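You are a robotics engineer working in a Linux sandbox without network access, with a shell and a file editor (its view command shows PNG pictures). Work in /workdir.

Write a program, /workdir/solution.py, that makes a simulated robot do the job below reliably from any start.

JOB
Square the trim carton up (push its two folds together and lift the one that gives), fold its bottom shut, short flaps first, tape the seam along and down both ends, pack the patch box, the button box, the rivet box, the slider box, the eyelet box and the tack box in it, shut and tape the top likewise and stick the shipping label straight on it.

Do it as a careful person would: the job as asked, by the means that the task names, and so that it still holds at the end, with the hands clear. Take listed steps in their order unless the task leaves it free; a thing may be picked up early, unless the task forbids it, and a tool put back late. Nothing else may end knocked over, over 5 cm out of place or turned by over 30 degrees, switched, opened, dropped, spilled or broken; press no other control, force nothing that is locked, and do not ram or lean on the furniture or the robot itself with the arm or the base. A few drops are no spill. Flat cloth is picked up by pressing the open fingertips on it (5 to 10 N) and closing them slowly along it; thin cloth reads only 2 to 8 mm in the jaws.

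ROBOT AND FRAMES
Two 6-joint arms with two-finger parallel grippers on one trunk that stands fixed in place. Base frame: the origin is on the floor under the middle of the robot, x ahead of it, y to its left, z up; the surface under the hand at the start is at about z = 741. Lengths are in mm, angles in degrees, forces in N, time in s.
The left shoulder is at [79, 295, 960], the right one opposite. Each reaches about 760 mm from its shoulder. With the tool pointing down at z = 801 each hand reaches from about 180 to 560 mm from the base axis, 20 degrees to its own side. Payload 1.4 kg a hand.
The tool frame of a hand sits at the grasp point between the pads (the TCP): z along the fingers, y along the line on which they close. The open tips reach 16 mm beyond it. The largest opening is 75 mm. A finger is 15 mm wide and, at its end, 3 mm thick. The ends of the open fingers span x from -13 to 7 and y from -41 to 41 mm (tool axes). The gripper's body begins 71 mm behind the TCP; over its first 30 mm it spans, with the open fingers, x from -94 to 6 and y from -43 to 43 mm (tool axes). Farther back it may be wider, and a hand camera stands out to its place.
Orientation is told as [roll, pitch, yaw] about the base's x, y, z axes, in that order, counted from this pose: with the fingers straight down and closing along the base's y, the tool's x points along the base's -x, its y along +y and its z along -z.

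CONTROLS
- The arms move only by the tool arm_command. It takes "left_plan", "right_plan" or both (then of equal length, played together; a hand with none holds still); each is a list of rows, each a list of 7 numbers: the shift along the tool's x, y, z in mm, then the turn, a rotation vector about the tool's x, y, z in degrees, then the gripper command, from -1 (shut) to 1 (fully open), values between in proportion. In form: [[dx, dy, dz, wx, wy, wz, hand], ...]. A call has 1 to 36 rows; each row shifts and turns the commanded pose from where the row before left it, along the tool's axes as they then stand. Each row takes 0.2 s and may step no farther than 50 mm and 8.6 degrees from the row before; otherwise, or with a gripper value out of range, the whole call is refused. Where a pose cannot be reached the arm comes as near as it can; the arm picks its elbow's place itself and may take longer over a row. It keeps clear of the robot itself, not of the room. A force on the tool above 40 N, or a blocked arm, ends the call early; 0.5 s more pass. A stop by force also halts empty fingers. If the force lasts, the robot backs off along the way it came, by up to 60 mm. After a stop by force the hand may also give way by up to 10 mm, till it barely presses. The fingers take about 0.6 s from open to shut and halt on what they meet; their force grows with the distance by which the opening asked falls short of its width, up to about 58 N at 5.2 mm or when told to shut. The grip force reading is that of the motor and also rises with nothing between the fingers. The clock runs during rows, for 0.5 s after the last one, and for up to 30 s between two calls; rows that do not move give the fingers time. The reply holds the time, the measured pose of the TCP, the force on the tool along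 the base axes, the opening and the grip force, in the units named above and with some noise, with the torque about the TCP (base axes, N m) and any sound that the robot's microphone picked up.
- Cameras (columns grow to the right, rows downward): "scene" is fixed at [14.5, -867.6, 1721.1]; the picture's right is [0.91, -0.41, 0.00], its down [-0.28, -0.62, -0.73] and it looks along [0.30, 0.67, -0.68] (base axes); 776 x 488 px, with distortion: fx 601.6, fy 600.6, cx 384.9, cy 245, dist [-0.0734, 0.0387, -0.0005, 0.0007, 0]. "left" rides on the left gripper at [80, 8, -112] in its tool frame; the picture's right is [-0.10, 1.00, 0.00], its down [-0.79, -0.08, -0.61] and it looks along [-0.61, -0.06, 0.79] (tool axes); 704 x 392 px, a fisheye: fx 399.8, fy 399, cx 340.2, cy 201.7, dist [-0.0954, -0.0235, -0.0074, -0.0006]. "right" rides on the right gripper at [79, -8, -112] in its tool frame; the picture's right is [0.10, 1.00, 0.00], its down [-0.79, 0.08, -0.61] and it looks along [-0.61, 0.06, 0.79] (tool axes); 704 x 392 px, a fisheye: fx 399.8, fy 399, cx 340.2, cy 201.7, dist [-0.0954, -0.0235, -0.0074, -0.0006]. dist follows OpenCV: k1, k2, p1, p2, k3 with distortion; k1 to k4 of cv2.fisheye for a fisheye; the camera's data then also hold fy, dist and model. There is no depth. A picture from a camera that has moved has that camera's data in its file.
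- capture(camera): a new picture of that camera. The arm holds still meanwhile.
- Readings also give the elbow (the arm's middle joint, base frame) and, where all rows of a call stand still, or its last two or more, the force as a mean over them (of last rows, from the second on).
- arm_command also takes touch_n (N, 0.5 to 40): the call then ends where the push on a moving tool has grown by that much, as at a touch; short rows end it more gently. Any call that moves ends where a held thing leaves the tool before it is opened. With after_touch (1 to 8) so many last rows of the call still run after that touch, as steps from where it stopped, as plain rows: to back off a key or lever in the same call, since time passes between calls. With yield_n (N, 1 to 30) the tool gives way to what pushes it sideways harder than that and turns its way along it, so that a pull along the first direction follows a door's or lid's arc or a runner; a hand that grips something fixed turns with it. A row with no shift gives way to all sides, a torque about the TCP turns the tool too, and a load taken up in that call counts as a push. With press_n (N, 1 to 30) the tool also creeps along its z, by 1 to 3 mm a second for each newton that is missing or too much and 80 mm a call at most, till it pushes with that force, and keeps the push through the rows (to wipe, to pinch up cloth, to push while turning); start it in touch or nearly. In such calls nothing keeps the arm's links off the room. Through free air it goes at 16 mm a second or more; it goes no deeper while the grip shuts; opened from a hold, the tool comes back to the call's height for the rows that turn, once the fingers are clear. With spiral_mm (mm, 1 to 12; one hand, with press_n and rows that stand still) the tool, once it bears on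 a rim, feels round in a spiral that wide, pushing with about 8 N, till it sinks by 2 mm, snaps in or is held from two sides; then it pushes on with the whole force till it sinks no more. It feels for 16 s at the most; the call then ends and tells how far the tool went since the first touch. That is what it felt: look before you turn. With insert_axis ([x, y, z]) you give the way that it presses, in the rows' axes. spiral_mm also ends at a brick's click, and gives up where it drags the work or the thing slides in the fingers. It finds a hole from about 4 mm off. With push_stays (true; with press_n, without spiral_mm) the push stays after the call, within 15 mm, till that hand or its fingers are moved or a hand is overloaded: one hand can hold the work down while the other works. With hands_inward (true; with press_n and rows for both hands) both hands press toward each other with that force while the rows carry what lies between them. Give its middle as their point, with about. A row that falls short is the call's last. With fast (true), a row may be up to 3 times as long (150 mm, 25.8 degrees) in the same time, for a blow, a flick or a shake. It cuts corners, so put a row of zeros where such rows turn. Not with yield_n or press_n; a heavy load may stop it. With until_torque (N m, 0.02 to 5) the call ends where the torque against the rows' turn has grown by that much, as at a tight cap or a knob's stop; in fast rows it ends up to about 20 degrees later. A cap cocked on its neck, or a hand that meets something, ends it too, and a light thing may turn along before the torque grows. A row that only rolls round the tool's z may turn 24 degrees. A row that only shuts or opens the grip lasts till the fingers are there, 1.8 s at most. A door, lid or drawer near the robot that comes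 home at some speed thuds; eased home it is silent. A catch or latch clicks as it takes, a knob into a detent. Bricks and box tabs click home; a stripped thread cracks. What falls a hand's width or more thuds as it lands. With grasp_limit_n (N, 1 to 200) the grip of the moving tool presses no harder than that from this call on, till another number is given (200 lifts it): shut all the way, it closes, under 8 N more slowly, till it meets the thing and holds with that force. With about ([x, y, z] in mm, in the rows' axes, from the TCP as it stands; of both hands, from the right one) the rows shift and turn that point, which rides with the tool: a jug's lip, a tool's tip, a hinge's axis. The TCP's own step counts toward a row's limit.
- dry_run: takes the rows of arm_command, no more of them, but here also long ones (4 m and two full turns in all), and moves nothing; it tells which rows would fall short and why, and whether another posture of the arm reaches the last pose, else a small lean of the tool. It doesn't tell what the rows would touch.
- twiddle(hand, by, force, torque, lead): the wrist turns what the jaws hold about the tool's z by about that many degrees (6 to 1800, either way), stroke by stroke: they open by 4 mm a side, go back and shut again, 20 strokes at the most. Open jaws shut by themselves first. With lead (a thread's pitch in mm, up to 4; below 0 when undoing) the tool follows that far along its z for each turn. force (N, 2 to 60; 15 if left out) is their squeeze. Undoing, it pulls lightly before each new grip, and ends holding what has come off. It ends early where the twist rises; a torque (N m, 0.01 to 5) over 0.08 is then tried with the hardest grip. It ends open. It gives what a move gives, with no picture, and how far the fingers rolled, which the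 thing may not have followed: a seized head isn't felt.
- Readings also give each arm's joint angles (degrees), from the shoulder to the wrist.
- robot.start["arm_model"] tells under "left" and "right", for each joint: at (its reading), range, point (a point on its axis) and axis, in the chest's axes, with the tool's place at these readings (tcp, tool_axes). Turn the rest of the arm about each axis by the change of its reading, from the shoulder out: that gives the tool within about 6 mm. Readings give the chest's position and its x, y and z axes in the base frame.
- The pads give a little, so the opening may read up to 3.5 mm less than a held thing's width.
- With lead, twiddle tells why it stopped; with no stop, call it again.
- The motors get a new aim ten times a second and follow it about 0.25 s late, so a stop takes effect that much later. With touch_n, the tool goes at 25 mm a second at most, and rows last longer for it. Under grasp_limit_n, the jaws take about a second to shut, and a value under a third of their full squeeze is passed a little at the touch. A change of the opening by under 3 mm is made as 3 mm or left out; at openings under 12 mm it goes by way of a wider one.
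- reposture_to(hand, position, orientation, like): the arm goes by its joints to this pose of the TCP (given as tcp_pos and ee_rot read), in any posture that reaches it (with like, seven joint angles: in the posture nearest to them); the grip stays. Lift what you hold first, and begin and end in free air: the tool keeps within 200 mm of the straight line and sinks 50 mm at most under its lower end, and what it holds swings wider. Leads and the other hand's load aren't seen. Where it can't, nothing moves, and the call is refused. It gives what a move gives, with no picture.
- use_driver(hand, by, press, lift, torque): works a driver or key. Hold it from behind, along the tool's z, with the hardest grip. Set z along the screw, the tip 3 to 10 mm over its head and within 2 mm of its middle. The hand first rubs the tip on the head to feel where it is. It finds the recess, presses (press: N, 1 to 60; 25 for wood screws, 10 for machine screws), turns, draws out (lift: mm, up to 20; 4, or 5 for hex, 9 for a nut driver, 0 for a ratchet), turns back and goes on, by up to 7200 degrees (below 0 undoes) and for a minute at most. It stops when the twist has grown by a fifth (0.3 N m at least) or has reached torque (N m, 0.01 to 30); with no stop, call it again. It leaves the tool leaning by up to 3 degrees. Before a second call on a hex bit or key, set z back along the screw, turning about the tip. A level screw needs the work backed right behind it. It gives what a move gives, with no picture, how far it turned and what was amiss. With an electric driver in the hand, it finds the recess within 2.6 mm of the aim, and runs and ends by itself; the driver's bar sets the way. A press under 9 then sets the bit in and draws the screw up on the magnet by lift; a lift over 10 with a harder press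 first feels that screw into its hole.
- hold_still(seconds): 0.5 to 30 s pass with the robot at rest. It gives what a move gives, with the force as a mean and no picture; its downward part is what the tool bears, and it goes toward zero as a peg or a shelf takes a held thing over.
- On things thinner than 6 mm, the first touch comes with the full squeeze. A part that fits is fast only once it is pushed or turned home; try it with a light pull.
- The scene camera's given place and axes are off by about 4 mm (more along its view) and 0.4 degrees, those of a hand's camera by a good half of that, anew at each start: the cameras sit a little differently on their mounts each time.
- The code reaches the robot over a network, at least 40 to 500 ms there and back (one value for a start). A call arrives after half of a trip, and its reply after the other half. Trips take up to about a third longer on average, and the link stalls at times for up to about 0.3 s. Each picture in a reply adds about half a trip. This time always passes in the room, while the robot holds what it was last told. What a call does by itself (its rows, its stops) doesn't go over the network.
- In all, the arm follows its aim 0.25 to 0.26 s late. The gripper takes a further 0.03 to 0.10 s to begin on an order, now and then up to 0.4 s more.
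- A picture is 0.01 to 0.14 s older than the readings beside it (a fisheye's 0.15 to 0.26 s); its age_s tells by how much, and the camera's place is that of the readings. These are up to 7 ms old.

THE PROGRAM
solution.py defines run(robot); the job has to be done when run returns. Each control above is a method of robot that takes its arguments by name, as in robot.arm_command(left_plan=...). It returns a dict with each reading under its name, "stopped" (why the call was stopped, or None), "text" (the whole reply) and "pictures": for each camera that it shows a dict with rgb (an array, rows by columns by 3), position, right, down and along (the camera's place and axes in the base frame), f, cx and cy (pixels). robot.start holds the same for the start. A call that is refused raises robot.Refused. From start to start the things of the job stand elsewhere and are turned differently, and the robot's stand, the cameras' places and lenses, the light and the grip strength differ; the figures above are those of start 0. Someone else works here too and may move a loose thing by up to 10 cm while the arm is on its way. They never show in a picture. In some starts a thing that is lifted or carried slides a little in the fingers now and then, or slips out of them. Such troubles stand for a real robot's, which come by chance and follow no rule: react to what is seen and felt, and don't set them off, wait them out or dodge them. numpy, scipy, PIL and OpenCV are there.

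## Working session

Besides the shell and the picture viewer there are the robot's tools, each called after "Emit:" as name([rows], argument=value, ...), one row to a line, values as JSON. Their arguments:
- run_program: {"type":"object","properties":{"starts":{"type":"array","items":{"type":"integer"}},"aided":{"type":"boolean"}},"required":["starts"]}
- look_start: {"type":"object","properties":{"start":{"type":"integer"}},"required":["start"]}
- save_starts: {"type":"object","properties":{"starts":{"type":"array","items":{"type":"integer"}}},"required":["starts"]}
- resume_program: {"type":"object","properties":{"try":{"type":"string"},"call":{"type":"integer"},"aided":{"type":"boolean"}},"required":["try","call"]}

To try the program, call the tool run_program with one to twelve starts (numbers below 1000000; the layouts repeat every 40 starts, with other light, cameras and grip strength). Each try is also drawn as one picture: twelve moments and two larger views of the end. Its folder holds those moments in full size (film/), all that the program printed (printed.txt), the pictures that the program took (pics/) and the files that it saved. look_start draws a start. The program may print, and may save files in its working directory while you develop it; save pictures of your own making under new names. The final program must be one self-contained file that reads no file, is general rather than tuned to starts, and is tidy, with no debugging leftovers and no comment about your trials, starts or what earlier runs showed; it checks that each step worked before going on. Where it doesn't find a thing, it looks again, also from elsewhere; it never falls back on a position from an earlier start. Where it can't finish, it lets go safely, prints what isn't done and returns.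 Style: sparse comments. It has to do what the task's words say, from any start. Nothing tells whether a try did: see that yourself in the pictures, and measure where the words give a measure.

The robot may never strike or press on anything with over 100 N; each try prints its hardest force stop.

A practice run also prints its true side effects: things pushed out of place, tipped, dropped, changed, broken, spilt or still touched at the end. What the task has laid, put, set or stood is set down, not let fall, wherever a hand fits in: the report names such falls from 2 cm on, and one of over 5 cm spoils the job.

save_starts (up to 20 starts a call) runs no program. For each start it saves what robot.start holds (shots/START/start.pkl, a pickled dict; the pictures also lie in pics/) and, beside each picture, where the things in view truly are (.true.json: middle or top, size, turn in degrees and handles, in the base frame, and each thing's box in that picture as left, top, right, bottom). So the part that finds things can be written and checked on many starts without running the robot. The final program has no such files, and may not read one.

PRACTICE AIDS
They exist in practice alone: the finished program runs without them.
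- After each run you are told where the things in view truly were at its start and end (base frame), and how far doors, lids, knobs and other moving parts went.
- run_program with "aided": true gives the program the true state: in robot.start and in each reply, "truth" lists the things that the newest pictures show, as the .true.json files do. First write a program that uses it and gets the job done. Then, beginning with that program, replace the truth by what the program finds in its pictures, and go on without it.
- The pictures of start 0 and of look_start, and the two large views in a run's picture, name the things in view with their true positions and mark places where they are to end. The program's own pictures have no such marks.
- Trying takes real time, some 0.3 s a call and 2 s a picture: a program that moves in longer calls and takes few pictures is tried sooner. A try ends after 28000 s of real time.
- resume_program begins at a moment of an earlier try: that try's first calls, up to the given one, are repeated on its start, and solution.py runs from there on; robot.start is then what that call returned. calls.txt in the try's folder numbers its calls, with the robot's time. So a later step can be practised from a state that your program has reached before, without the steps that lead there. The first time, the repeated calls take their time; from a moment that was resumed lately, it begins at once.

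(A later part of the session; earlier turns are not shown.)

View /workdir/start0/pics/000_scene.png

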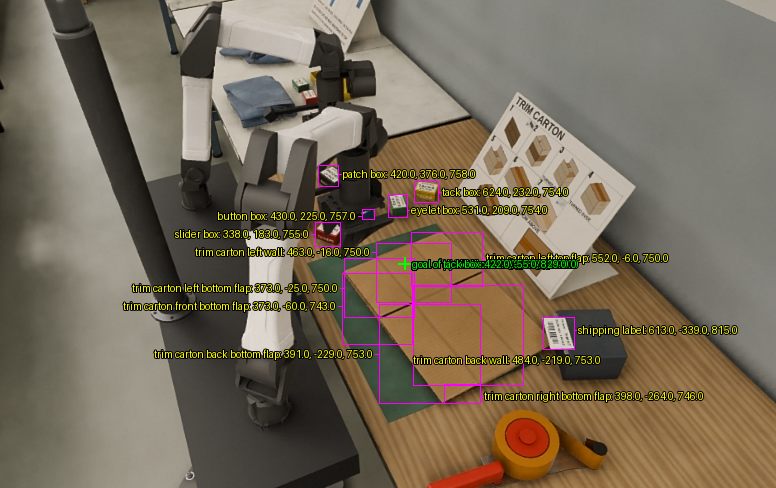

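```bash
cd /workdir && cat runs/014_start7/solution.py | sed -n '/^def run/,$p'; echo -----; cat runs/022_start7/solution.py | sed -n '/^def run/,$p'; echo ----; cat runs/030_start7/solution.py | sed -n '/^def run/,$p'; cat runs/030_start7/log.txt; python3 -c "
import json
for t in json.load(open('shots/7/pics/000_scene.true.json'))['things']: print(t)
"
```

```text
def run(robot):
    b = Bot(robot)
    t = b.truth["trim carton"]
    O = V(*t["centre"][:2], 741); yaw = t["yaw"] + 90
    u = rz(yaw) @ V(0, -1, 0); w = rz(yaw) @ V(1, 0, 0)
    P = lambda a, c, h: O + u * a + w * c + EZ * h
    RR = lambda r, p=0: rz(yaw) @ rpy(r, 0, 0) @ turn(V(0,1,0), p)
    c = -10
    b.quiet = True
    b.go(left=tip(P(-135, c, 40), RR(-50)), right=tip(P(305, c, 40), RR(45)))
    b.go(left=tip(P(-135, c, -12), RR(-50)), right=tip(P(305, c, -12), RR(45)), step=15)
    b.go(left=tip(P(-105, c, -12), RR(-50)), right=tip(P(270, c, -3), RR(47)), step=8)
    b.snap("right")
    b.quiet = False
    b.go(right=tip(P(260,c,55), RR(47)), step=8)
    for k in range(1,8):
        b.go(left=tip(P(-105+k*6, c, -12), RR(-50-k)), right=tip(P(260-k*10,c,55+2*k), RR(47+k*1.5)), step=5)
        th = 180-b.truth["trim carton back wall"]["now"]
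        if th > 6 or b.last["stopped"]: break
    def arc(a, roll, du, dz, pitch=0):
        R = RR(roll, pitch)
        return P(120 + 170*math.cos(math.radians(a)) + du, c, 5 + 170*math.sin(math.radians(a)) + dz) - R @ V(0, 6.5, -6), R, -1
    b.go(left=tip(P(-108, c, -12), RR(-55)), right=arc(28, 30, -35, 0), step=8)
    for a, ro, du, dz, pi in ((45,15,-25,-8,0),(60,5,-20,-10,-5),(75,-5,-16,-12,-10),(90,-15,-14,-14,-15),(105,-25,-10,-18,-20)):
        b.go(right=arc(a,ro,du,dz,pi), step=8)
    b.snap("scene"); b.tell()
    b.go(right=arc(108,-30,0,-32,-25), step=8)
    b.go(left=tip(P(-170, c, 10), RR(-62)), step=10)
    b.go(left=tip(P(-300, c, 120), RR(-45)), step=30)
    for a, ro, du, dz, pi in ((120,-30,0,-30,-25),(135,-25,0,-28,-25),(150,-20,5,-22,-25)):
        b.go(right=arc(a,ro,du,dz,pi), step=8)
    b.snap("scene"); b.tell()
    for a, ro, du, dz, pi in ((135,-20,0,-10,-25),(115,-20,0,-5,-25),(95,-15,5,-5,-25),(70,-10,20,10,-25)):
        b.go(right=arc(a,ro,du,dz,pi), step=12)
    b.snap("scene"); b.tell()
    b.hold(10)
-----
def run(robot):
    b = Bot(robot)
    b.snap("scene"); b.tell()
    c,Rc,_ = true_pose(b)
    yaw = math.degrees(math.atan2(Rc[1,2],Rc[0,2]))
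    H0 = c + Rc@V(0,86.5,-50.5)
    print("H0",H0,yaw)
    p,R = b.cmd["right"]
    b.go(right=(p+V(-30,-40,90),R,1))
    p,R = pinch(H0,yaw,40,45,-1,-40,ef=0)
    b.move(right=(p-R[:,2]*80,R,1))
    b.snap("right")
    b.go(right=(p,R,1),step=15)
    b.snap("right"); b.snap("scene"); b.tell()
    b.go(right=(*pinch(H0,yaw,40,45,-1,-40,ef=25),0.0),n=3)
    b.go(right=(*pinch(H0,yaw,40,45,-1,-40),-1),n=4)
    b.snap("scene"); b.tell()
    H1 = V(390,-70,926)+V(87,0,0)
    for f,z,e in [(0.15,980,45),(0.4,1005,70),(0.7,990,85),(0.85,965,90),(1,935,90)]:
        H=H0+(H1-H0)*f; H[2]=z
        b.go(right=(*pinch(H,yaw*(1-f),e,45,-1,-40),-1),step=12)
        b.snap("scene"); b.tell()
    b.go(right=(*b.cmd["right"],0),n=3)
    p,R = b.cmd["right"]
    b.snap("scene"); b.tell()
    b.go(right=(p-R[:,2]*60,R,0))
    b.snap("scene"); b.tell()
----
def run(robot):
    b = mkbot(robot); assume(b,(401,2,877),rz(-2)@EY,-EZ)
    b.look()
    b.quiet = True
    fl = {}
    for s, sg in (("left",1),("right",-1)):
        c,m,n,Z,g = walls(b)
        def each(d,h):
            fl[s[0]+"b"] = max(0,math.degrees(math.atan2(d,h)))+15*(h>30); assume(b,(401,2,877),rz(-2)@EY,-EZ,**fl); b.look()
        t = -sg
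        wedge(b,s,c+n*28,m*sg,121,Z-3,[(-32,85,-5,t*40,-13,0,0),(-28,64,-5,t*38,-13,0,7),(-10,62,-5,t*36,-13,1,9),(10,56,-5,t*34,-13,1,9),(28,46,-5,t*30,-13,1,8),(44,32,-5,t*24,-13,1,7),(52,15,5,t*15,-5,1,7),(52,0,15,t*8,7,0,7),(52,-18,20,0,7,0,7),(50,10,20,0,7,0,0),(20,80,25,t*10,-13,0,0),(-60,80,25,t*10,-13,0,0)],each)
    b.look("left")
      C 401,3,877 e1 4,100,0 e3 0,0,-100 2 bbf=-2 lw=88 rw=88
   #60 -32 85 at -32,84 H,V 0,-1
      C 401,3,877 e1 4,100,0 e3 0,0,-100 2 bbf=-2 lw=88 rw=88
   #62 -28 64 at -27,66 H,V -1,8
      C 402,2,877 e1 4,100,0 e3 0,0,-100 2 bbf=-2 lbf=2 lw=88 rw=88
   #64 -10 62 at -3,61 H,V -1,9
      C 404,2,877 e1 4,100,0 e3 0,0,-100 2 bbf=-2 lbf=16 lw=88 rw=88
   #66 10 56 at 20,41 H,V -1,5
      C 403,2,877 e1 4,100,0 e3 0,0,-100 2 bbf=-2 lbf=38 lw=88 rw=88
   #68 28 46 at 30,27 H,V 0,3
      C 403,2,877 e1 4,100,0 e3 0,0,-100 2 bbf=-2 lbf=49 lw=88 rw=88
   #70 44 32 at 38,19 H,V 1,4
      C 403,-2,877 e1 3,100,0 e3 0,0,-100 1 bbf=-2 bw=89 lbf=53 lw=91 rw=91
   #72 52 15 at 39,16 H,V 2,9
      C 405,-15,877 e1 3,100,0 e3 0,0,-100 2 bbf=-2 lbf=44 lw=92 rw=92
   #74 52 0 at 40,1 H,V 1,9
      C 406,-36,877 e1 2,100,0 e3 0,0,-100 2 bbf=-2 lbf=36 lw=92 rw=92
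   #76 52 -18 at 39,-3 H,V 2,14
      C 407,-36,877 e1 2,100,0 e3 0,0,-100 2 bbf=-2 lbf=30 lw=92 rw=92
   #78 50 10 at 48,12 H,V 0,1
      C 409,-42,877 e1 4,100,0 e3 0,0,-100 1 bbf=-2 lbf=26 lw=91 rw=91
   #80 20 80 at 22,77 H,V -1,-1
      C 408,-42,877 e1 3,100,0 e3 0,0,-100 0 bbf=-2 bw=89 lbf=26 lw=91 rw=91
   #82 -60 80 at -59,77 H,V 0,-1
      C 408,-42,877 e1 3,100,0 e3 0,0,-100 0 bbf=-2 bw=89 lbf=26 lw=91 rw=91
   #84 -32 85 at -32,86 H,V 0,0
      C 408,-42,877 e1 3,100,0 e3 0,0,-100 1 bbf=-2 bw=89 lbf=26 lw=91 rw=91
   #86 -28 64 at -31,57 H,V 0,6
      C 410,-42,877 e1 3,100,0 e3 0,0,-100 1 bbf=-2 bw=90 lbf=26 lw=90 rw=90
   #88 -10 62 at -11,54 H,V 1,7
      C 412,-41,877 e1 4,100,0 e3 0,0,-100 1 bbf=-2 bw=90 lbf=26 lw=90 rbf=13 rw=90
   #90 10 56 at 11,46 H,V 0,6
      C 413,-40,877 e1 4,100,0 e3 0,0,-100 1 bbf=-2 bw=91 lbf=26 lw=89 rbf=28 rw=89
   #92 28 46 at 29,32 H,V 0,4
      C 413,-40,877 e1 4,100,0 e3 0,0,-100 1 bbf=-2 bw=91 lbf=26 lw=89 rbf=44 rw=89
   #94 44 32 at 41,21 H,V 1,4
      C 413,-31,877 e1 5,100,0 e3 0,0,-100 4 bbf=-2 bw=94 lbf=26 lw=86 rbf=50 rw=86
   #96 52 15 at 49,7 H,V 1,6
      C 416,6,877 e1 2,100,0 e3 1,0,-100 5 bbf=-2 bw=96 lbf=26 lw=84 rbf=42 rw=84
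   #98 52 0 at 43,-1 H,V 1,8
      C 420,18,877 e1 2,100,0 e3 1,0,-100 6 bbf=-3 bw=97 lbf=26 lw=83 rbf=33 rw=83
   #100 52 -18 at 46,-8 H,V 2,12
      C 424,20,877 e1 1,100,0 e3 1,0,-100 6 bbf=-3 bw=98 lbf=26 lw=82 rbf=28 rw=82
   #102 50 10 at 48,7 H,V 0,-1
      C 423,21,877 e1 0,100,0 e3 1,0,-100 6 bbf=-3 bw=98 lbf=26 lw=82 rbf=24 rw=82
   #104 20 80 at 19,79 H,V 0,0
      C 422,23,877 e1 1,100,0 e3 -1,0,-100 6 bbf=-3 lbf=26 lw=82 rbf=24 rw=82
   #106 -60 80 at -61,81 H,V 0,0
      C 422,23,877 e1 1,100,0 e3 -1,0,-100 6 bbf=-3 lbf=26 lw=82 rbf=24 rw=82
      C 422,23,877 e1 1,100,0 e3 -1,0,-100 6 bbf=-3 lbf=26 lw=82 rbf=24 rw=82
{'name': 'trim carton', 'centre': [406.0, -35.0, 743.0], 'size': [240.0, 101.0, 4.0], 'yaw': -93.0, 'tilt': 0, 'foot_top_z': [741.0, 744.0]}
{'name': 'patch box', 'centre': [633.0, 15.0, 759.0], 'size': [68.0, 50.0, 36.0], 'yaw': -124.0, 'tilt': 1, 'foot_top_z': [740.0, 777.0], 'box': [419, 216, 442, 246]}
{'name': 'trim carton inside', 'top': [361.0, -33.0, 829.0], 'size': [228.0, 158.0], 'yaw': -93.0}
{'name': 'button box', 'centre': [359.0, 185.0, 757.0], 'size': [65.0, 45.0, 34.0], 'yaw': 148.0, 'tilt': 0, 'foot_top_z': [740.0, 774.0], 'box': [285, 214, 313, 237]}
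{'name': 'rivet box', 'centre': [633.0, 206.0, 755.0], 'size': [60.0, 42.0, 30.0], 'yaw': -108.0, 'tilt': 0, 'foot_top_z': [740.0, 770.0], 'box': [383, 177, 403, 200]}
{'name': 'slider box', 'centre': [594.0, 301.0, 755.0], 'size': [60.0, 42.0, 30.0], 'yaw': -48.0, 'tilt': 0, 'foot_top_z': [740.0, 770.0], 'box': [352, 163, 377, 184]}
{'name': 'eyelet box', 'centre': [635.0, -131.0, 754.0], 'size': [55.0, 40.0, 28.0], 'yaw': 81.0, 'tilt': 0, 'foot_top_z': [740.0, 768.0], 'box': [452, 257, 479, 286]}
{'name': 'tack box', 'centre': [361.0, 346.0, 754.0], 'size': [55.0, 40.0, 28.0], 'yaw': 72.0, 'tilt': 0, 'foot_top_z': [740.0, 768.0], 'box': [272, 179, 288, 201]}
{'name': 'shipping label', 'centre': [516.0, -414.0, 815.0], 'size': [76.0, 44.0, 0.0], 'yaw': -85.0, 'tilt': 0, 'foot_top_z': [815.0, 816.0], 'box': [482, 358, 530, 404]}
{'name': 'trim carton front bottom flap', 'centre': [312.0, -30.0, 743.0], 'handles': [[279.0, 10.0, 743.0]], 'moves': 'turns', 'axis': [0.04, 1.0, 0.0], 'pivot': [355.0, -32.0, 743.0], 'now': 0.0, 'shut_open': [90.0, 0.0], 'box': [282, 266, 343, 345]}
{'name': 'trim carton left bottom flap', 'centre': [318.0, 5.0, 750.0], 'handles': [[282.0, -21.0, 751.0]], 'moves': 'turns', 'axis': [-0.04, -1.0, 0.03], 'pivot': [361.0, 3.0, 750.0], 'now': 0.0, 'shut_open': [90.0, 0.0], 'box': [284, 253, 345, 316]}
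{'name': 'trim carton left wall', 'centre': [408.0, 1.0, 750.0], 'moves': 'turns', 'axis': [-1.0, 0.04, 0.0], 'pivot': [404.0, -84.0, 751.0], 'now': 2.0, 'shut_open': [90.0, 0.0], 'box': [318, 240, 385, 302]}
{'name': 'trim carton back bottom flap', 'centre': [305.0, -200.0, 753.0], 'handles': [[268.0, -238.0, 753.0]], 'moves': 'turns', 'axis': [-0.04, -1.0, 0.0], 'pivot': [348.0, -202.0, 753.0], 'now': 0.0, 'shut_open': [90.0, 0.0], 'box': [306, 304, 392, 416]}
{'name': 'trim carton back wall', 'centre': [398.0, -204.0, 753.0], 'moves': 'turns', 'axis': [-1.0, 0.04, 0.0], 'pivot': [393.0, -324.0, 751.0], 'now': 178.0, 'shut_open': [90.0, 0.0], 'box': [344, 287, 442, 398]}
{'name': 'trim carton right bottom flap', 'centre': [307.0, -235.0, 746.0], 'handles': [[274.0, -207.0, 745.0]], 'moves': 'turns', 'axis': [0.04, 1.0, -0.03], 'pivot': [350.0, -237.0, 746.0], 'now': -0.0, 'shut_open': [90.0, 0.0], 'box': [351, 397, 392, 416]}
{'name': 'trim carton right wall', 'centre': [397.0, -240.0, 746.0], 'moves': 'turns', 'axis': [-1.0, 0.04, 0.0], 'pivot': [401.0, -154.0, 744.0], 'now': 2.0, 'shut_open': [90.0, 0.0], 'box': [396, 378, 439, 398]}
```

```bash
cd /workdir && cat >> bot0.py <<'EOF'
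def Rw(w, beta, roll):
    l = 45 - beta
    return turn(w*cos(beta) + EZ*sin(beta), roll) @ axes(-EZ*cos(l) - w*sin(l), w)
def wpose(b, s, c, w, half, Z, d, h, beta, roll, x=-13, H=0, Vv=0):
    R = Rw(w, beta, roll); tp = V(x, 0, 16)
    return bend(b, s, (c + w*(half-d) + EZ*(Z+h) - R@tp, R, -1), -w*H - EZ*Vv, tp)
def wstep(b, half, Z, step=8, **hands):
    """hands: side=(c, w, d, h, beta, roll, corner x, H, V)"""
    b.go(step=step, **{s: wpose(b, s, v[0], v[1], half, Z, *v[2:]) for s, v in hands.items()})
    out = ""
    for s, v in hands.items():
        c, w, tp = v[0], v[1], V(v[6],0,16)
        p, R = b.pose(s); P = p + R@tp - c; f = force(b, s, tp)
        out += " %s %d,%d at %s F %s |" % (s[0], v[2], v[3], I(V(half - P@w, P[2] - Z)), I(V(-f@w, -f[2])))
    print("   #%d"%b.r.n, out)
EOF
cat > t1.py <<'EOF'
def run(robot):
    b = mkbot(robot); assume(b,(401,2,877),rz(-2)@EY,-EZ)
    b.look()
    b.quiet = True
    fl = {}
    for s, sg in (("left",1),("right",-1)):
        c,m,n,Z,g = walls(b)
        w = m*sg; r = -sg
        b.move(**{s: wpose(b,s,c+n*45,w,121,Z-3,-45,92,60,r*30)})
        for d,h,be,ro,x,H,Vv,off in [(-28,85,60,30,-13,0,0,45),(-24,68,60,30,-13,0,7,45),(-4,66,62,30,-13,1.5,10,45),(19,60,66,30,-13,1,9,45),(41,44,66,30,-13,1,7,45),(53,24,66,30,-13,0,6,45),(54,8,60,25,-13,0,7,45),(54,-5,50,20,-13,0,7,45),(54,-18,45,20,-13,0,7,45),(50,10,45,20,-13,0,0,45),(30,80,50,25,-13,0,0,45),(-60,95,45,25,-13,0,0,20)]:
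            wstep(b,121,Z-3,**{s:(c+n*off,w,d,h,be,r*ro,x,H,Vv)})
            if d>0: fl[s[0]+"b"] = math.degrees(math.atan2(d,h))+15*(h>30); assume(b,(401,2,877),rz(-2)@EY,-EZ,**fl)
            b.look()
EOF
python3 mk.py t1.py runs/026_start7 58
```

```text
mock ok, 47 s
! #63 l:finger-lbf=-2
! #65 l:finger-lbf=-1
! #67 l:finger-lbf=-1
! #69 l:finger-lbf=-2
! #71 l:finger-lbf=-2
! #73 l:finger-lbf=-2
! #75 l:finger-lbf=-2
! #77 l:finger-lbf=-2
! #79 l:finger-lbf=-1
! #88 r:finger-rbf=-2
! #90 r:finger-rbf=-2
! #92 r:finger-rbf=-1
! #94 r:finger-rbf=-2
! #96 r:finger-rbf=-2
! #98 r:finger-rbf=-2
! #100 r:finger-rbf=-2
! #102 r:finger-rbf=-2
! #104 r:finger-rbf=0
```

Emit:
resume_program(try="runs/026_start7", call=58, aided=true)

```text
start 7: the program ran to its end; ended at 151 s after 51 calls; force stops 0; side effects: none; picture: runs/032_start7/film.png
truly, at the start (base frame, mm): trim carton middle [406.0, -35.0, 743.0], turned -93.0 degrees; patch box middle [633.0, 15.0, 759.0], turned -124.0 degrees; trim carton inside top [361.0, -33.0, 829.0], turned -93.0 degrees; button box middle [359.0, 185.0, 757.0], turned 148.0 degrees; rivet box middle [633.0, 206.0, 755.0], turned -108.0 degrees; slider box middle [594.0, 301.0, 755.0], turned -48.0 degrees; eyelet box middle [635.0, -131.0, 754.0], turned 81.0 degrees; tack box middle [361.0, 346.0, 754.0], turned 72.0 degrees; shipping label middle [516.0, -414.0, 815.0], turned -85.0 degrees; trim carton front bottom flap middle [312.0, -30.0, 743.0], turned to 0.0 degrees (shut 90.0, open 0.0); trim carton left bottom flap middle [318.0, 5.0, 750.0], turned to 0.0 degrees (shut 90.0, open 0.0); trim carton left wall middle [408.0, 1.0, 750.0], turned to 2.0 degrees (shut 90.0, open 0.0);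 trim carton back bottom flap middle [305.0, -200.0, 753.0], turned to 0.0 degrees (shut 90.0, open 0.0); trim carton back wall middle [398.0, -204.0, 753.0], turned to 178.0 degrees (shut 90.0, open 0.0); trim carton right bottom flap middle [307.0, -235.0, 746.0], turned to -0.0 degrees (shut 90.0, open 0.0); trim carton right wall middle [397.0, -240.0, 746.0], turned to 2.0 degrees (shut 90.0, open 0.0)
truly, at the end (base frame, mm): trim carton middle [326.0, 27.0, 877.0], turned -89.0 degrees; patch box middle [633.0, 15.0, 759.0], turned -124.0 degrees; button box middle [358.0, 188.0, 757.0], turned 149.0 degrees; slider box middle [594.0, 301.0, 755.0], turned -48.0 degrees; eyelet box middle [635.0, -131.0, 754.0], turned 81.0 degrees; tack box middle [361.0, 346.0, 754.0], turned 72.0 degrees; shipping label middle [516.0, -414.0, 815.0], turned -85.0 degrees; trim carton left bottom flap middle [409.0, 119.0, 961.0], turned to 32.6 degrees (shut 90.0, open 0.0); trim carton right bottom flap middle [415.0, -79.0, 961.0], turned to 31.9 degrees (shut 90.0, open 0.0); trim carton left wall middle [411.0, 142.0, 877.0], turned to 84.6 degrees (shut 90.0, open 0.0); trim carton right wall middle [414.0, -102.0, 877.0], turned to 84.6 degrees (shut 90.0, open 0.0); trim carton front bottom flap middle [325.0, 27.0, 971.0], turned to -0.9 degrees (shut 90.0, open 0.0); trim carton back bottom flap middle [501.0, 13.0, 971.0], turned to -3.1 degrees (shut 90.0, open 0.0); trim carton left top flap middle [411.0, 143.0, 788.0], turned to -0.5 degrees (shut 90.0, open 0.0); trim carton back wall middle [499.0, 13.0, 877.0], turned to 95.4 degrees (shut 90.0, open 0.0); trim carton right top flap middle [413.0, -101.0, 788.0], turned to 0.1 degrees (shut 90.0, open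 0.0)
truly, parts that move: trim carton front bottom flap turns from 90 (shut) to 0 (open) degrees: 0 at the start, -0.9 to 0.5 on the way, -0.9 at the end; trim carton left bottom flap turns from 90 (shut) to 0 (open) degrees: 0 at the start, 0 to 62.5 on the way, 32.6 at the end; trim carton left wall turns from 90 (shut) to 0 (open) degrees: 2 at the start, 2 to 88.3 on the way, 84.6 at the end; trim carton back bottom flap turns from 90 (shut) to 0 (open) degrees: 0 at the start, -3.1 to 0 on the way, -3.1 at the end; trim carton back wall turns from 90 (shut) to 0 (open) degrees: 178 at the start, 91.7 to 178 on the way, 95.4 at the end; trim carton right bottom flap turns from 90 (shut) to 0 (open) degrees: -0 at the start, -0 to 61 on the way, 31.9 at the end; trim carton right wall turns from 90 (shut) to 0 (open) degrees: 2 at the start, 2 to 88.3 on the way, 84.6 at the end; trim carton left top flap turns from 90 (shut) to 0 (open) degrees: -0.5 at the start, -0.5 to -0.5 on the way, -0.5 at the end
```

```bash
cd /workdir && ./last.sh
```

```text
/workdir/runs/032_start7
      C 401,3,877 e1 4,100,0 e3 0,0,-100 2 bbf=-2 lw=88 rw=88
   #61  l -28,85 at -29,86 F 0,0 |
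      C 401,2,877 e1 4,100,0 e3 0,0,-100 2 bbf=-2 lw=88 rw=88
   #63  l -24,68 at -23,59 F -1,5 |
      C 401,2,877 e1 4,100,0 e3 0,0,-100 2 bbf=-2 lw=88 rw=88
   #65  l -4,66 at 3,54 F 0,7 |
      C 402,2,877 e1 5,100,0 e3 0,0,-100 2 bbf=-2 bw=92 lbf=18 lw=88 rw=88
   #67  l 19,60 at 29,42 F -1,5 |
      C 402,2,877 e1 5,100,0 e3 0,0,-100 2 bbf=-2 bw=92 lbf=40 lw=88 rw=88
   #69  l 41,44 at 44,28 F 0,3 |
      C 402,2,877 e1 5,100,0 e3 0,0,-100 2 bbf=-2 bw=92 lbf=54 lw=88 rw=88
   #71  l 53,24 at 49,20 F 0,5 |
      C 402,2,877 e1 5,100,0 e3 0,0,-100 1 bbf=-2 bw=92 lbf=61 lw=88 rw=88
   #73  l 54,8 at 40,12 F 1,9 |
      C 403,0,877 e1 5,100,0 e3 0,0,-100 2 bbf=-2 bw=92 lbf=62 lw=88 rw=88
   #75  l 54,-5 at 36,12 F 2,14 |
      C 404,-1,877 e1 5,100,0 e3 0,0,-100 2 bbf=-2 bw=92 lbf=56 lw=88 rw=88
   #77  l 54,-18 at 32,10 F 3,18 |
      C 407,-1,877 e1 5,100,0 e3 0,0,-100 2 bbf=-2 bw=92 lbf=54 lw=88 rw=88
   #79  l 50,10 at 46,15 F 0,2 |
      C 405,-18,877 e1 4,100,0 e3 0,0,-100 2 bbf=-2 bw=92 lbf=46 lw=88 rw=88
   #81  l 30,80 at 31,73 F 0,-2 |
      C 405,-19,877 e1 5,100,0 e3 0,0,-100 2 bbf=-2 bw=93 lbf=33 lw=87 rw=87
   #83  l -60,95 at -59,94 F 0,-1 |
      C 405,-19,877 e1 4,100,0 e3 0,0,-100 2 bbf=-2 lbf=33 lw=87 rw=87
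   #86  r -28,85 at -31,86 F 0,0 |
      C 405,-19,877 e1 5,100,0 e3 0,0,-100 2 bbf=-2 bw=93 lbf=33 lw=87 rw=87
   #88  r -24,68 at -27,60 F 0,5 |
      C 406,-19,877 e1 5,100,0 e3 0,0,-100 2 bbf=-2 bw=93 lbf=33 lw=87 rw=87
   #90  r -4,66 at -4,57 F 1,7 |
      C 406,-19,877 e1 5,100,0 e3 0,0,-100 2 bbf=-2 bw=93 lbf=33 lw=87 rbf=15 rw=87
   #92  r 19,60 at 23,46 F 0,5 |
      C 406,-19,877 e1 5,100,0 e3 0,0,-100 2 bbf=-2 bw=93 lbf=33 lw=87 rbf=36 rw=87
   #94  r 41,44 at 41,33 F 1,3 |
      C 404,-16,877 e1 5,100,0 e3 0,0,-100 3 bbf=-2 bw=93 lbf=33 lw=87 rbf=51 rw=87
   #96  r 53,24 at 48,22 F 1,5 |
      C 404,-14,877 e1 5,100,0 e3 0,0,-100 3 bbf=-2 bw=93 lbf=33 lw=87 rbf=59 rw=87
   #98  r 54,8 at 46,6 F 1,7 |
      C 407,8,877 e1 2,100,0 e3 0,0,-100 3 bbf=-2 bw=94 lbf=33 lw=86 rbf=61 rw=86
   #100  r 54,-5 at 43,5 F 1,11 |
      C 410,9,877 e1 2,100,0 e3 0,0,-100 3 bbf=-2 bw=94 lbf=33 lw=86 rbf=58 rw=86
   #102  r 54,-18 at 43,3 F 2,14 |
      C 419,10,877 e1 2,100,0 e3 0,0,-100 4 bbf=-3 bw=94 lbf=33 lw=86 rbf=59 rw=86
   #104  r 50,10 at 45,12 F 1,1 |
      C 412,17,877 e1 2,100,0 e3 1,0,-100 4 bbf=-3 bw=95 lbf=33 lw=85 rbf=44 rw=85
   #106  r 30,80 at 29,77 F 0,-1 |
      C 413,20,877 e1 2,100,0 e3 0,0,-100 4 bbf=-3 bw=95 lbf=33 lw=85 rbf=32 rw=85
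   #108  r -60,95 at -60,96 F 0,1 |
      C 412,20,877 e1 2,100,0 e3 0,0,-100 4 bbf=-3 bw=95 lbf=33 lw=85 rbf=32 rw=85
```

View /workdir/runs/032_start7/film.png

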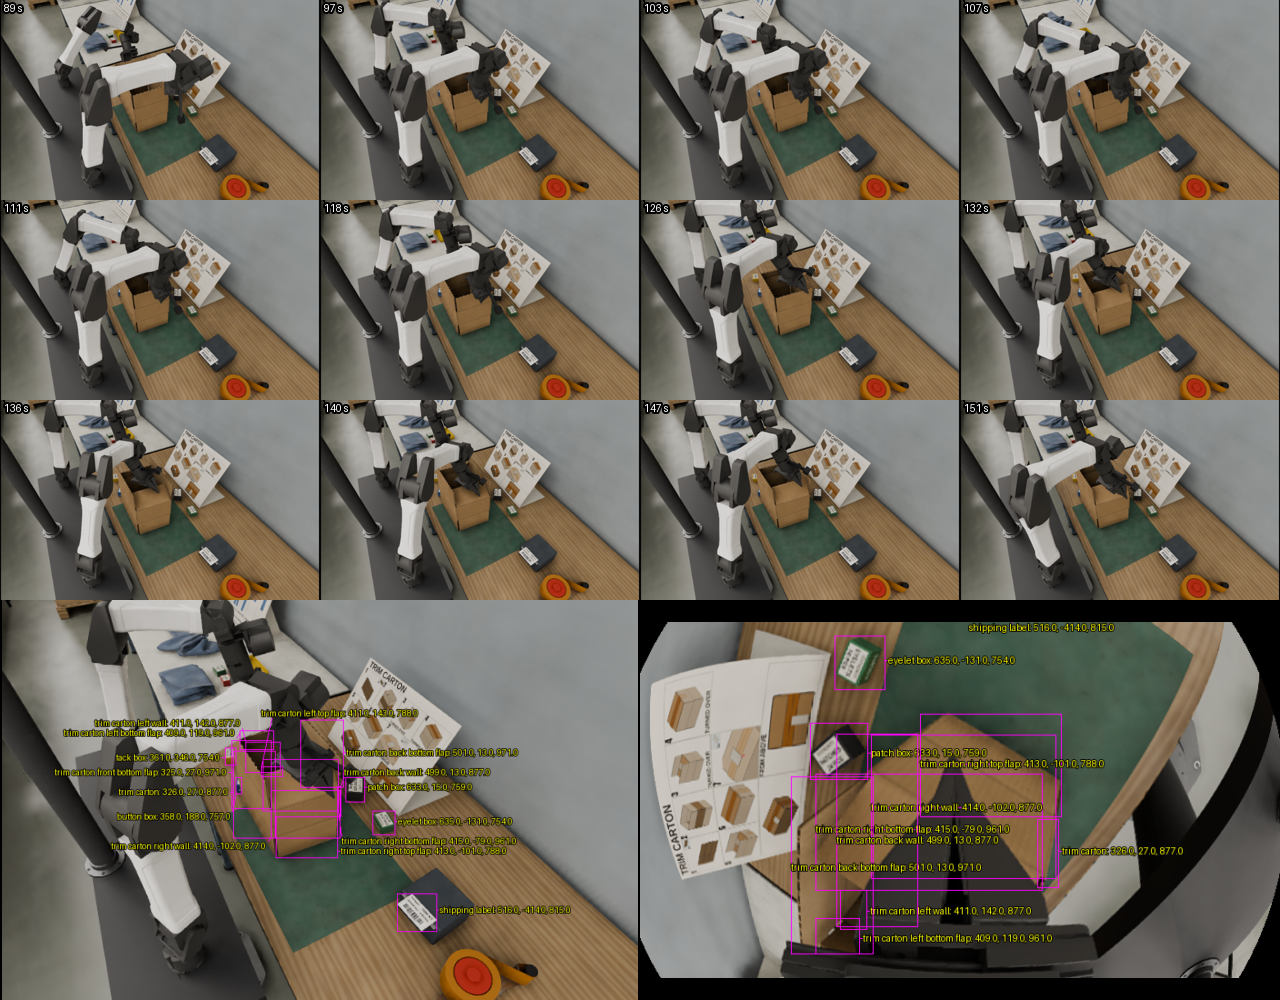

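```bash
cd /workdir; cat runs/031_start7/log.txt; echo; sed -n '/^def run/,$p' runs/026_start7/solution.py; cat runs/026_start7/log.txt | tail -42
```

```text
      C 401,3,877 e1 4,100,0 e3 0,0,-100 2 bbf=-2 lw=88 rw=88
   #60  l -25,88 at -26,88 F 0,-1 | r -25,-25 at -26,-20 F 2,2 |
      C 401,2,877 e1 4,100,0 e3 0,0,-100 2 bbf=-2 bw=92 lw=88 rw=88
   #62  l -17,66 at -24,49 F 0,2 | r -2,-25 at -4,-23 F 2,2 |
      C 401,2,877 e1 4,100,0 e3 0,0,-100 2 bbf=-2 bw=92 lw=88 rw=88
   #64  l 0,64 at -3,43 F 1,1 | r -2,-25 at -1,-23 F 2,1 |
      C 401,-1,877 e1 4,100,0 e3 0,0,-100 2 bbf=-2 bw=92 lbf=9 lw=88 rw=88
   #66  l 18,60 at 12,42 F 2,1 | r -2,-25 at -2,-24 F 3,0 |
      C 403,-1,877 e1 1,100,0 e3 0,0,-100 2 bbf=-2 bw=88 lbf=15 lw=92 rw=92
   #68  l 39,50 at 41,42 F 3,2 | r -2,-25 at -2,-24 F 4,0 |
      C 405,1,882 e1 -1,100,4 e3 -1,4,-100 7 bbf=-2 bw=82 lbf=28 lw=98 rw=98
   #70  l 52,34 at 41,28 F 4,5 | r -2,-25 at -3,-24 F 3,0 |
      C 406,-3,877 e1 3,100,0 e3 0,0,-100 7 bbf=-3 lbf=30 lw=99 rw=99
   #72  l 56,16 at 34,11 F 5,6 | r -2,-25 at -8,-27 F 4,0 |
      C 406,-11,877 e1 4,100,0 e3 0,0,-100 11 bbf=-6 lbf=28 lw=105 rw=105
   #74  l 50,2 at 28,-7 F 4,8 | r -2,-25 at -10,-28 F 3,1 |
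      C 400,-12,877 e1 10,99,-1 e3 1,-1,-100 16 bbf=-6 bw=68 lbf=19 lw=112 rw=112
   #76  r -35,0 at -37,-2 F 0,1 |
      C 401,-22,877 e1 11,99,0 e3 0,0,-100 14 bbf=-6 lbf=16 lw=109 rw=109
   #78  r -25,88 at -25,86 F 0,-1 |
      C 403,-23,878 e1 10,99,-1 e3 2,-1,-100 15 bbf=-6 lbf=16 lw=109 rw=109
   #80  r -17,66 at -23,71 F 1,10 |
      C 405,-21,877 e1 8,100,0 e3 2,0,-100 16 bbf=-6 bw=71 lbf=16 lw=109 rbf=2 rw=109
   #82  r 0,64 at -6,69 F 3,10 |
      C 408,-21,877 e1 8,100,0 e3 2,0,-100 16 bbf=-6 bw=71 fbf=-3 lbf=16 lw=109 rbf=15 rw=109
   #84  r 18,60 at 11,63 F 3,9 |
      C 410,-21,877 e1 8,100,0 e3 2,0,-100 15 bbf=-6 bw=72 fbf=-7 lbf=16 lw=108 rbf=27 rw=108
   #86  r 39,50 at 29,55 F 6,6 |
      C 396,-19,877 e1 13,99,0 e3 2,0,-100 19 bbf=-6 bw=67 fbf=-14 lbf=16 lw=113 rbf=34 rw=113
   #88  r 52,34 at 30,34 F 7,6 |
      C 383,-14,877 e1 21,98,0 e3 3,-1,-100 24 bbf=-7 bw=60 fbf=-19 lbf=16 lw=120 rbf=36 rw=120
   #90  r 56,16 at 27,22 F 7,11 |
      C 374,-10,877 e1 27,96,-1 e3 4,-2,-100 29 bbf=-8 bw=55 fbf=-19 lbf=16 lw=125 rbf=31 rw=125
   #92  r 50,2 at 28,10 F 5,12 |
      C 370,-7,877 e1 24,97,0 e3 0,0,-100 31 bbf=-14 bw=52 fbf=-19 lbf=17 lw=128 rbf=30 rw=128
   #94  l 48,-20 at 30,-6 F 2,16 | r 48,-20 at 29,3 F 4,19 |
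      C 371,-7,877 e1 24,97,0 e3 0,0,-100 31 bbf=-16 bw=52 fbf=-21 lbf=25 lw=128 rbf=33 rw=128
   #96  l 40,-36 at 29,-7 F 0,21 | r 40,-36 at 27,-2 F 2,21 |
      C 373,-8,877 e1 24,97,0 e3 0,0,-100 32 bbf=-15 bw=52 fbf=-23 lbf=24 lw=128 rbf=35 rw=128
   #98  l 31,-46 at 20,-24 F -3,15 | r 31,-46 at 24,-3 F -1,23 |
      C 380,-6,877 e1 31,95,-3 e3 5,-4,-100 28 bbf=-22 bw=52 lbf=34 lw=128 rbf=36 rw=128
   #100  l 45,-20 at 26,-21 F 3,1 | r 45,-20 at 29,-1 F 5,9 |
      C 378,-6,877 e1 31,95,-3 e3 5,-5,-100 29 bbf=-22 bw=52 lbf=33 lw=128 rbf=36 rw=128
   #102  l 45,40 at 35,36 F 1,-1 | r 45,40 at 33,40 F 2,1 |
      C 372,-10,885 e1 27,96,-7 e3 6,-9,-99 29 bbf=-12 bw=54 fbf=-13 lbf=21 lw=126 rbf=23 rw=126
   #104  l 0,90 at 1,88 F 0,-1 | r 0,90 at 1,89 F 0,0 |
      C 355,-22,904 e1 7,99,-7 e3 30,-9,-95 6 bbf=-12 bw=82 fbf=-11 lbf=16 lw=98 rbf=20 rw=98
      C 356,-21,904 e1 7,100,-7 e3 31,-9,-95 6 bbf=-12 bw=82 fbf=-11 lbf=16 lw=98 rbf=20 rw=98

def run(robot):
    b = mkbot(robot); assume(b,(403,-10,877),rz(-3)@EY,-EZ)
    p,R = b.cmd["right"]
    b.go(right=(p+V(8,45,10),R),step=10); b.look()
    for k in range(4):
        c,m,n,Z,g = walls(b)
        if abs(g-90)<2: break
        p,R = b.cmd["right"]
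        b.go(right=(p+m*170*sin(90-g),R),step=10); b.look()
    b.go(right=(*b.cmd["right"],0),n=3)
    p,R = b.cmd["right"]
    b.go(right=(p+V(0,-30,30),rpy(0,-55,90))); b.look()
    c,m,n,Z,g = walls(b)
    print(c,m,Z,g)
    b.move(right=(V(440,-200,1045),rpy(15,-50,60),-1))
    sp = lambda th, **k: both(lambda s: shortpose(c-n*s*12,m,Z,s,th,r=68,**k))
    b.move(**sp(0,off=50,up=0))
    for th in (0,15,30,45,60,75,90,105,120,135,135):
        assume(b,(403,-10,877),rz(-3)@EY,-EZ,lb=th,rb=th)
        b.push(**sp(th))
        b.look()
    b.look("right")
    b.go(**sp(90,up=10),step=10)
    b.go(**sp(20,up=10),step=15)
    b.look(); b.look("left")
    b.hold(5)
r #58 406,-188,1002 0,-25,88 e 1,-2,0 1,0,0 F 3,0,2 w 0.0  
l #59 393,140,1004 1,-25,-92 e -3,2,1 0,0,-1 F -1,1,-2 w 0.0  
r #59 406,-136,1002 0,-24,88 e -3,-4,4 0,0,0 F -4,-2,-3 w 0.0  
      C 401,2,877 e1 5,100,0 e3 0,0,-100 2 bbf=-2 bw=92 lw=88 rw=88
l #61 396,121,999 0,-26,-91 e -4,7,5 0,0,-1 F -3,3,-1 w 0.0  
r #61 412,-114,996 0,-26,88 e -3,-9,8 0,0,-1 F -4,-3,1 w 0.0  
      C 404,5,877 e1 3,100,0 e3 0,0,-100 2 bbf=-2 bw=92 lbf=5 lw=88 rbf=8 rw=88
l #63 396,98,989 0,-28,-91 e -3,19,3 3,0,0 F -3,6,0 w 0.0  
r #63 412,-90,986 0,-28,89 e -2,-22,5 -3,0,-2 F 3,-4,4 w 0.0  
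      C 407,9,877 e1 -3,100,0 e3 0,0,-100 2 bbf=-2 bw=92 lbf=15 lw=88 rbf=16 rw=88
l #65 395,69,981 0,-32,-92 e 0,27,1 5,-1,1 F -1,6,2 w 0.0  
r #65 412,-62,979 0,-32,90 e 1,-30,4 -5,-1,-3 F 0,-6,2 w 0.0  
      C 407,8,877 e1 -3,100,0 e3 0,0,-100 1 bbf=-2 bw=91 lbf=38 lw=89 rbf=38 rw=89
l #67 392,49,970 0,-35,-93 e -3,21,5 4,0,1 F 0,4,3 w 0.0  
r #67 409,-40,967 1,-35,90 e 4,-17,9 -2,-2,-2 F 0,-4,3 w 0.0  
      C 406,-8,877 e1 -12,99,0 e3 0,0,-100 1 bbf=-2 bw=89 lbf=49 lw=91 rbf=65 rw=91
l #69 394,44,952 0,-35,-93 e -1,2,18 -1,-2,-1 F 2,2,7 w 0.0  
r #69 407,-43,948 2,-33,89 e 1,-3,8 0,-1,0 F -2,-1,0 w 0.0  
      C 410,-29,877 e1 -12,99,0 e3 0,0,-100 1 bbf=-2 bw=89 lbf=55 lw=91 rbf=31 rw=91
l #71 392,56,924 -2,-31,-90 e 2,-14,28 -5,-3,-2 F -2,0,6 w 0.0  
r #71 410,-50,934 1,-32,87 e -1,1,6 0,0,0 F 2,1,0 w 0.0  
      C 410,-29,878 e1 -12,99,0 e3 0,0,-100 1 bbf=-2 bw=89 lbf=83 lw=91 rbf=31 rw=91
l #73 389,74,896 -3,-24,-88 e 4,-17,17 -5,-2,-2 F -3,0,2 w 0.0  
r #73 411,-56,919 1,-29,88 e 3,3,14 2,-2,0 F -1,0,4 w 0.0  
      C 408,-15,877 e1 -8,100,0 e3 0,0,-100 2 bbf=-2 bw=93 lbf=132 lw=87 rbf=29 rw=87
l #75 387,83,891 -3,-21,-89 e 6,-20,15 -5,-2,-2 F 1,-2,3 w 0.0  
r #75 408,-64,894 2,-25,87 e 10,19,31 5,-5,1 F 0,6,8 w 0.0  
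      C 409,-14,877 e1 -8,100,0 e3 0,0,-100 2 bbf=-2 bw=93 lbf=142 lw=87 rbf=37 rw=87
l #77 386,96,879 -2,-19,-89 e 9,-30,18 -7,-3,-3 F 1,-5,5 w 0.0  
r #77 400,-90,863 5,-19,85 e 20,52,48 11,-9,4 F -4,9,11 w 0.0  
      C 414,-17,878 e1 -9,100,0 e3 0,0,-100 1 bbf=-2 bw=91 lbf=154 lw=89 rbf=51 rw=89
l #79 382,106,876 -4,-17,-88 e 13,-39,20 -9,-5,-4 F 2,-8,6 w 0.0  
r #79 394,-114,855 8,-12,82 e 27,73,54 15,-11,6 F -5,13,13 w 0.0  
      C 415,-18,877 e1 -10,100,0 e3 0,0,-100 1 bbf=-2 bw=92 lbf=154 lw=88 rbf=51 rw=88
      C 415,-18,877 e1 -10,100,0 e3 0,0,-100 1 bbf=-2 bw=92 lbf=154 lw=88 rbf=51 rw=88
l #82 391,58,952 0,-32,-92 e -4,2,-6 1,1,-1 F -3,0,-2 w 0.0  
r #82 411,-54,952 0,-32,88 e -1,-1,-4 -1,0,0 F 0,0,0 w 0.0  
l #83 393,116,1009 0,-27,-92 e -4,0,-5 0,1,-1 F -1,0,-2 w 0.0  
r #83 409,-112,1009 0,-27,88 e -2,2,-1 0,0,0 F 4,2,2 w 0.0  
      C 408,-26,877 e1 -8,100,0 e3 0,0,-100 2 bbf=-2 bw=92 lbf=100 lw=88 rbf=25 rw=88
      C 408,-26,877 e1 -8,100,0 e3 0,0,-100 2 bbf=-2 bw=92 lbf=100 lw=88 rbf=25 rw=88
      C 408,-26,877 e1 -8,100,0 e3 0,0,-100 2 bbf=-2 bw=92 lbf=100 lw=88 rbf=25 rw=88
```

```bash
cd /workdir && cat > k10.py <<'EOF'
from dev import *
import geo
cos = lambda a: math.cos(math.radians(a)); sin = lambda a: math.sin(math.radians(a))
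P0,L0=geo.hand_pts(0,'left'); K=(L0!='tip')
def R_out(w,beta,tilt,roll):
    l=135-beta
    R=axes(-EZ*cos(l)-w*sin(l),-w*cos(l)+EZ*sin(l))
    s=-w*sin(beta)+EZ*cos(beta); nn=w*cos(beta)+EZ*sin(beta)
    return turn(nn,roll)@turn(s,tilt)@R
PATH=[(0,60,40,15),(0,60,40,-5),(30,66,35,0),(60,78,25,0),(85,92,10,0),(90,100,-29,0),(120,110,-29,0),(148,115,-29,0)]
def test(side,c,yaw,Z,tilt,roll,off,half=121,path=PATH,v=0):
    m=rz(yaw)@V(0,1,0); sg=1 if side=='left' else -1; w=m*sg; n=np.cross(m,EZ)
    q=None; mg=99; cl=99
    B=[b for b in geo.carton_boxes(V(*c,Z-47),np.column_stack([m,np.cross(-EZ,m),-EZ]),{}) if b[0] in('fbf','bbf',)]
    for th,beta,s,up in path:
        R=R_out(w,beta,sg*tilt,sg*roll)
        r=84+min(s,0)
        p=V(*c,Z+up)+n*off+w*(half-r*sin(th))+EZ*r*cos(th)-R@(V(-13,0,16)+max(s,0)*V(-.68,0,-.73))
        q,e=reach(side,p,R) if q is None else KIN[side].ik(p,R,q,15)
        if v: print(th,p.round(),to_rpy(R).round(),q.round(),round(e))
        if e>1: return None
        mg=min(mg,KIN[side].margin(q)); P=P0[K]@R.T+p
        cl=min(cl,min(geo.dist(P,b).min() for b in B))
    return mg,cl
if __name__=='__main__':
  for Z in (924,846):
   for c in [(400,0),(350,0),(400,-60),(400,60),(450,0)]:
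    res=[]
    for tilt in (-45,-30,-15,0,15,30,45):
      for roll in (-30,-15,0,15,30):
        for off in (0,20,40):
            r=test('left',c,0,Z,tilt,roll,off)
            if r: res.append((round(min(r[0]*1.5,r[1])),round(r[0]),round(r[1]),tilt,roll,off))
    print(Z,c,sorted(res)[::-1][:5])
EOF
time python3 k10.py
```

```text
924 (400, 0) [(18, 12, 20, 15, -15, 0), (8, 6, 18, 0, -15, 0), (4, 12, 4, 15, -15, 20), (2, 1, 18, -15, 0, 0), (2, 1, 2, 30, -15, 20)]
924 (350, 0) [(18, 13, 18, 0, -15, 0), (18, 12, 20, 15, -15, 0), (4, 12, 4, 15, -15, 20), (1, 9, 1, 15, -30, 0), (0, 0, 0, 30, -15, 40)]
924 (400, -60) [(16, 11, 18, 0, -15, 0), (3, 2, 4, 15, -15, 20), (1, 12, 1, 15, -30, 0), (0, 0, 20, 15, -15, 0), (-1, 3, -1, 15, -15, 40)]
924 (400, 60) [(16, 11, 42, 0, 0, 0), (15, 10, 22, 0, 0, 20), (11, 7, 11, 15, 0, 40), (10, 7, 30, 15, 0, 20), (10, 7, 20, 15, -15, 0)]
924 (450, 0) [(17, 12, 20, 15, -15, 0), (4, 12, 4, 15, -15, 20), (3, 2, 22, 0, 0, 20), (2, 3, 2, 0, 0, 40), (2, 2, 2, 30, -15, 20)]
846 (400, 0) [(18, 15, 18, 0, -15, 0), (18, 12, 20, 15, -15, 0), (4, 12, 4, 15, -15, 20), (2, 1, 18, -15, 0, 0), (2, 1, 2, 30, -15, 20)]
846 (350, 0) [(18, 14, 18, 0, -15, 0), (18, 12, 20, 15, -15, 0), (4, 12, 4, 15, -15, 20), (1, 13, 1, 15, -30, 0), (1, 0, 2, -15, -15, 0)]
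846 (400, -60) [(16, 11, 18, 0, -15, 0), (3, 2, 4, 15, -15, 20), (2, 9, 2, -15, -15, 0), (1, 12, 1, 15, -30, 0), (0, 0, 20, 15, -15, 0)]
846 (400, 60) [(21, 14, 22, 0, 0, 20), (20, 13, 42, 0, 0, 0), (18, 12, 20, 15, -15, 0), (11, 7, 11, 15, 0, 40), (10, 7, 30, 15, 0, 20)]
846 (450, 0) [(17, 12, 20, 15, -15, 0), (17, 11, 18, 0, -15, 0), (6, 4, 18, -15, 0, 0), (4, 12, 4, 15, -15, 20), (3, 2, 22, 0, 0, 20)]
real	0m28.904s
user	0m28.855s
sys	0m0.084s
```

```bash
cd /workdir && python3 -c "
from k10 import *
print(test('left',(400,0),0,924,15,-15,0,v=1))
print(test('right',(400,0),0,924,15,-15,0,v=1))
print(test('left',(400,0),0,924,8,-12,0,v=1))
"
```

```text
0 [ 385.  100. 1057.] [-57.  65.  30.] [  5.  14. 111.  36.  14.  88.] 0
0 [ 385.  100. 1037.] [-57.  65.  30.] [  5.  16. 114.  32.  14.  88.] 0
30 [ 387.   59. 1026.] [-46.  62.  40.] [ 12.  15. 115.  21.  22. 100.] 0
60 [389.  32. 989.] [-31.  53.  53.] [ 17.  18. 111.  27.  35.  99.] 0
85 [393.  30. 951.] [-19.  41.  61.] [ 19.  21. 105.  36.  48.  95.] 0
90 [395.  66. 944.] [-15.  34.  64.] [ 16.  21. 102.  46.  55.  88.] 0
120 [395.  70. 916.] [-10.  25.  67.] [ 19.  23. 100.  48.  64.  89.] 0
148 [395.  87. 897.] [-8. 21. 67.] [ 18.  24. 101.  48.  69.  88.] 0
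(11.82199016699811, np.float64(20.13927384424905))
0 [ 385. -100. 1057.] [ 57.  65. -30.] [  5.  14. 111.  36.  14.  88.] 0
0 [ 385. -100. 1037.] [ 57.  65. -30.] [  5.  16. 114.  32.  14.  88.] 0
30 [ 387.  -59. 1026.] [ 46.  62. -40.] [ 12.  15. 115.  21.  22. 100.] 0
60 [389. -32. 989.] [ 31.  53. -53.] [ 17.  18. 111.  27.  35.  99.] 0
85 [393. -30. 951.] [ 19.  41. -61.] [ 19.  21. 105.  36.  48.  95.] 0
90 [395. -66. 944.] [ 15.  34. -64.] [ 16.  21. 102.  46.  55.  88.] 0
120 [395. -70. 916.] [ 10.  25. -67.] [ 19.  23. 100.  48.  64.  89.] 0
148 [395. -87. 897.] [  8.  21. -67.] [ 18.  24. 101.  48.  69.  88.] 0
(11.81394002803675, np.float64(21.774221560654087))
0 [ 390.   99. 1058.] [-42.  70.  44.] [  5.  18. 104.  50.  15.  84.] 0
0 [ 390.   99. 1038.] [-42.  70.  44.] [  5.  19. 107.  46.  15.  84.] 0
30 [ 391.   58. 1027.] [-31.  66.  53.] [ 12.  17. 110.  32.  22. 100.] 0
60 [393.  31. 990.] [-18.  56.  65.] [ 17.  20. 107.  34.  35. 102.] 0
85 [396.  30. 951.] [-10.  43.  71.] [ 19.  23. 102.  41.  48. 100.] 0
90 [398.  65. 944.] [-7. 35. 73.] [16. 22. 99. 51. 55. 94.] 0
120 [398.  69. 916.] [-4. 25. 74.] [19. 25. 97. 52. 65. 95.] 0
148 [398.  86. 897.] [-2. 21. 75.] [18. 26. 98. 52. 70. 94.] 0
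(12.62887777811148, np.float64(25.313048529004565))
```

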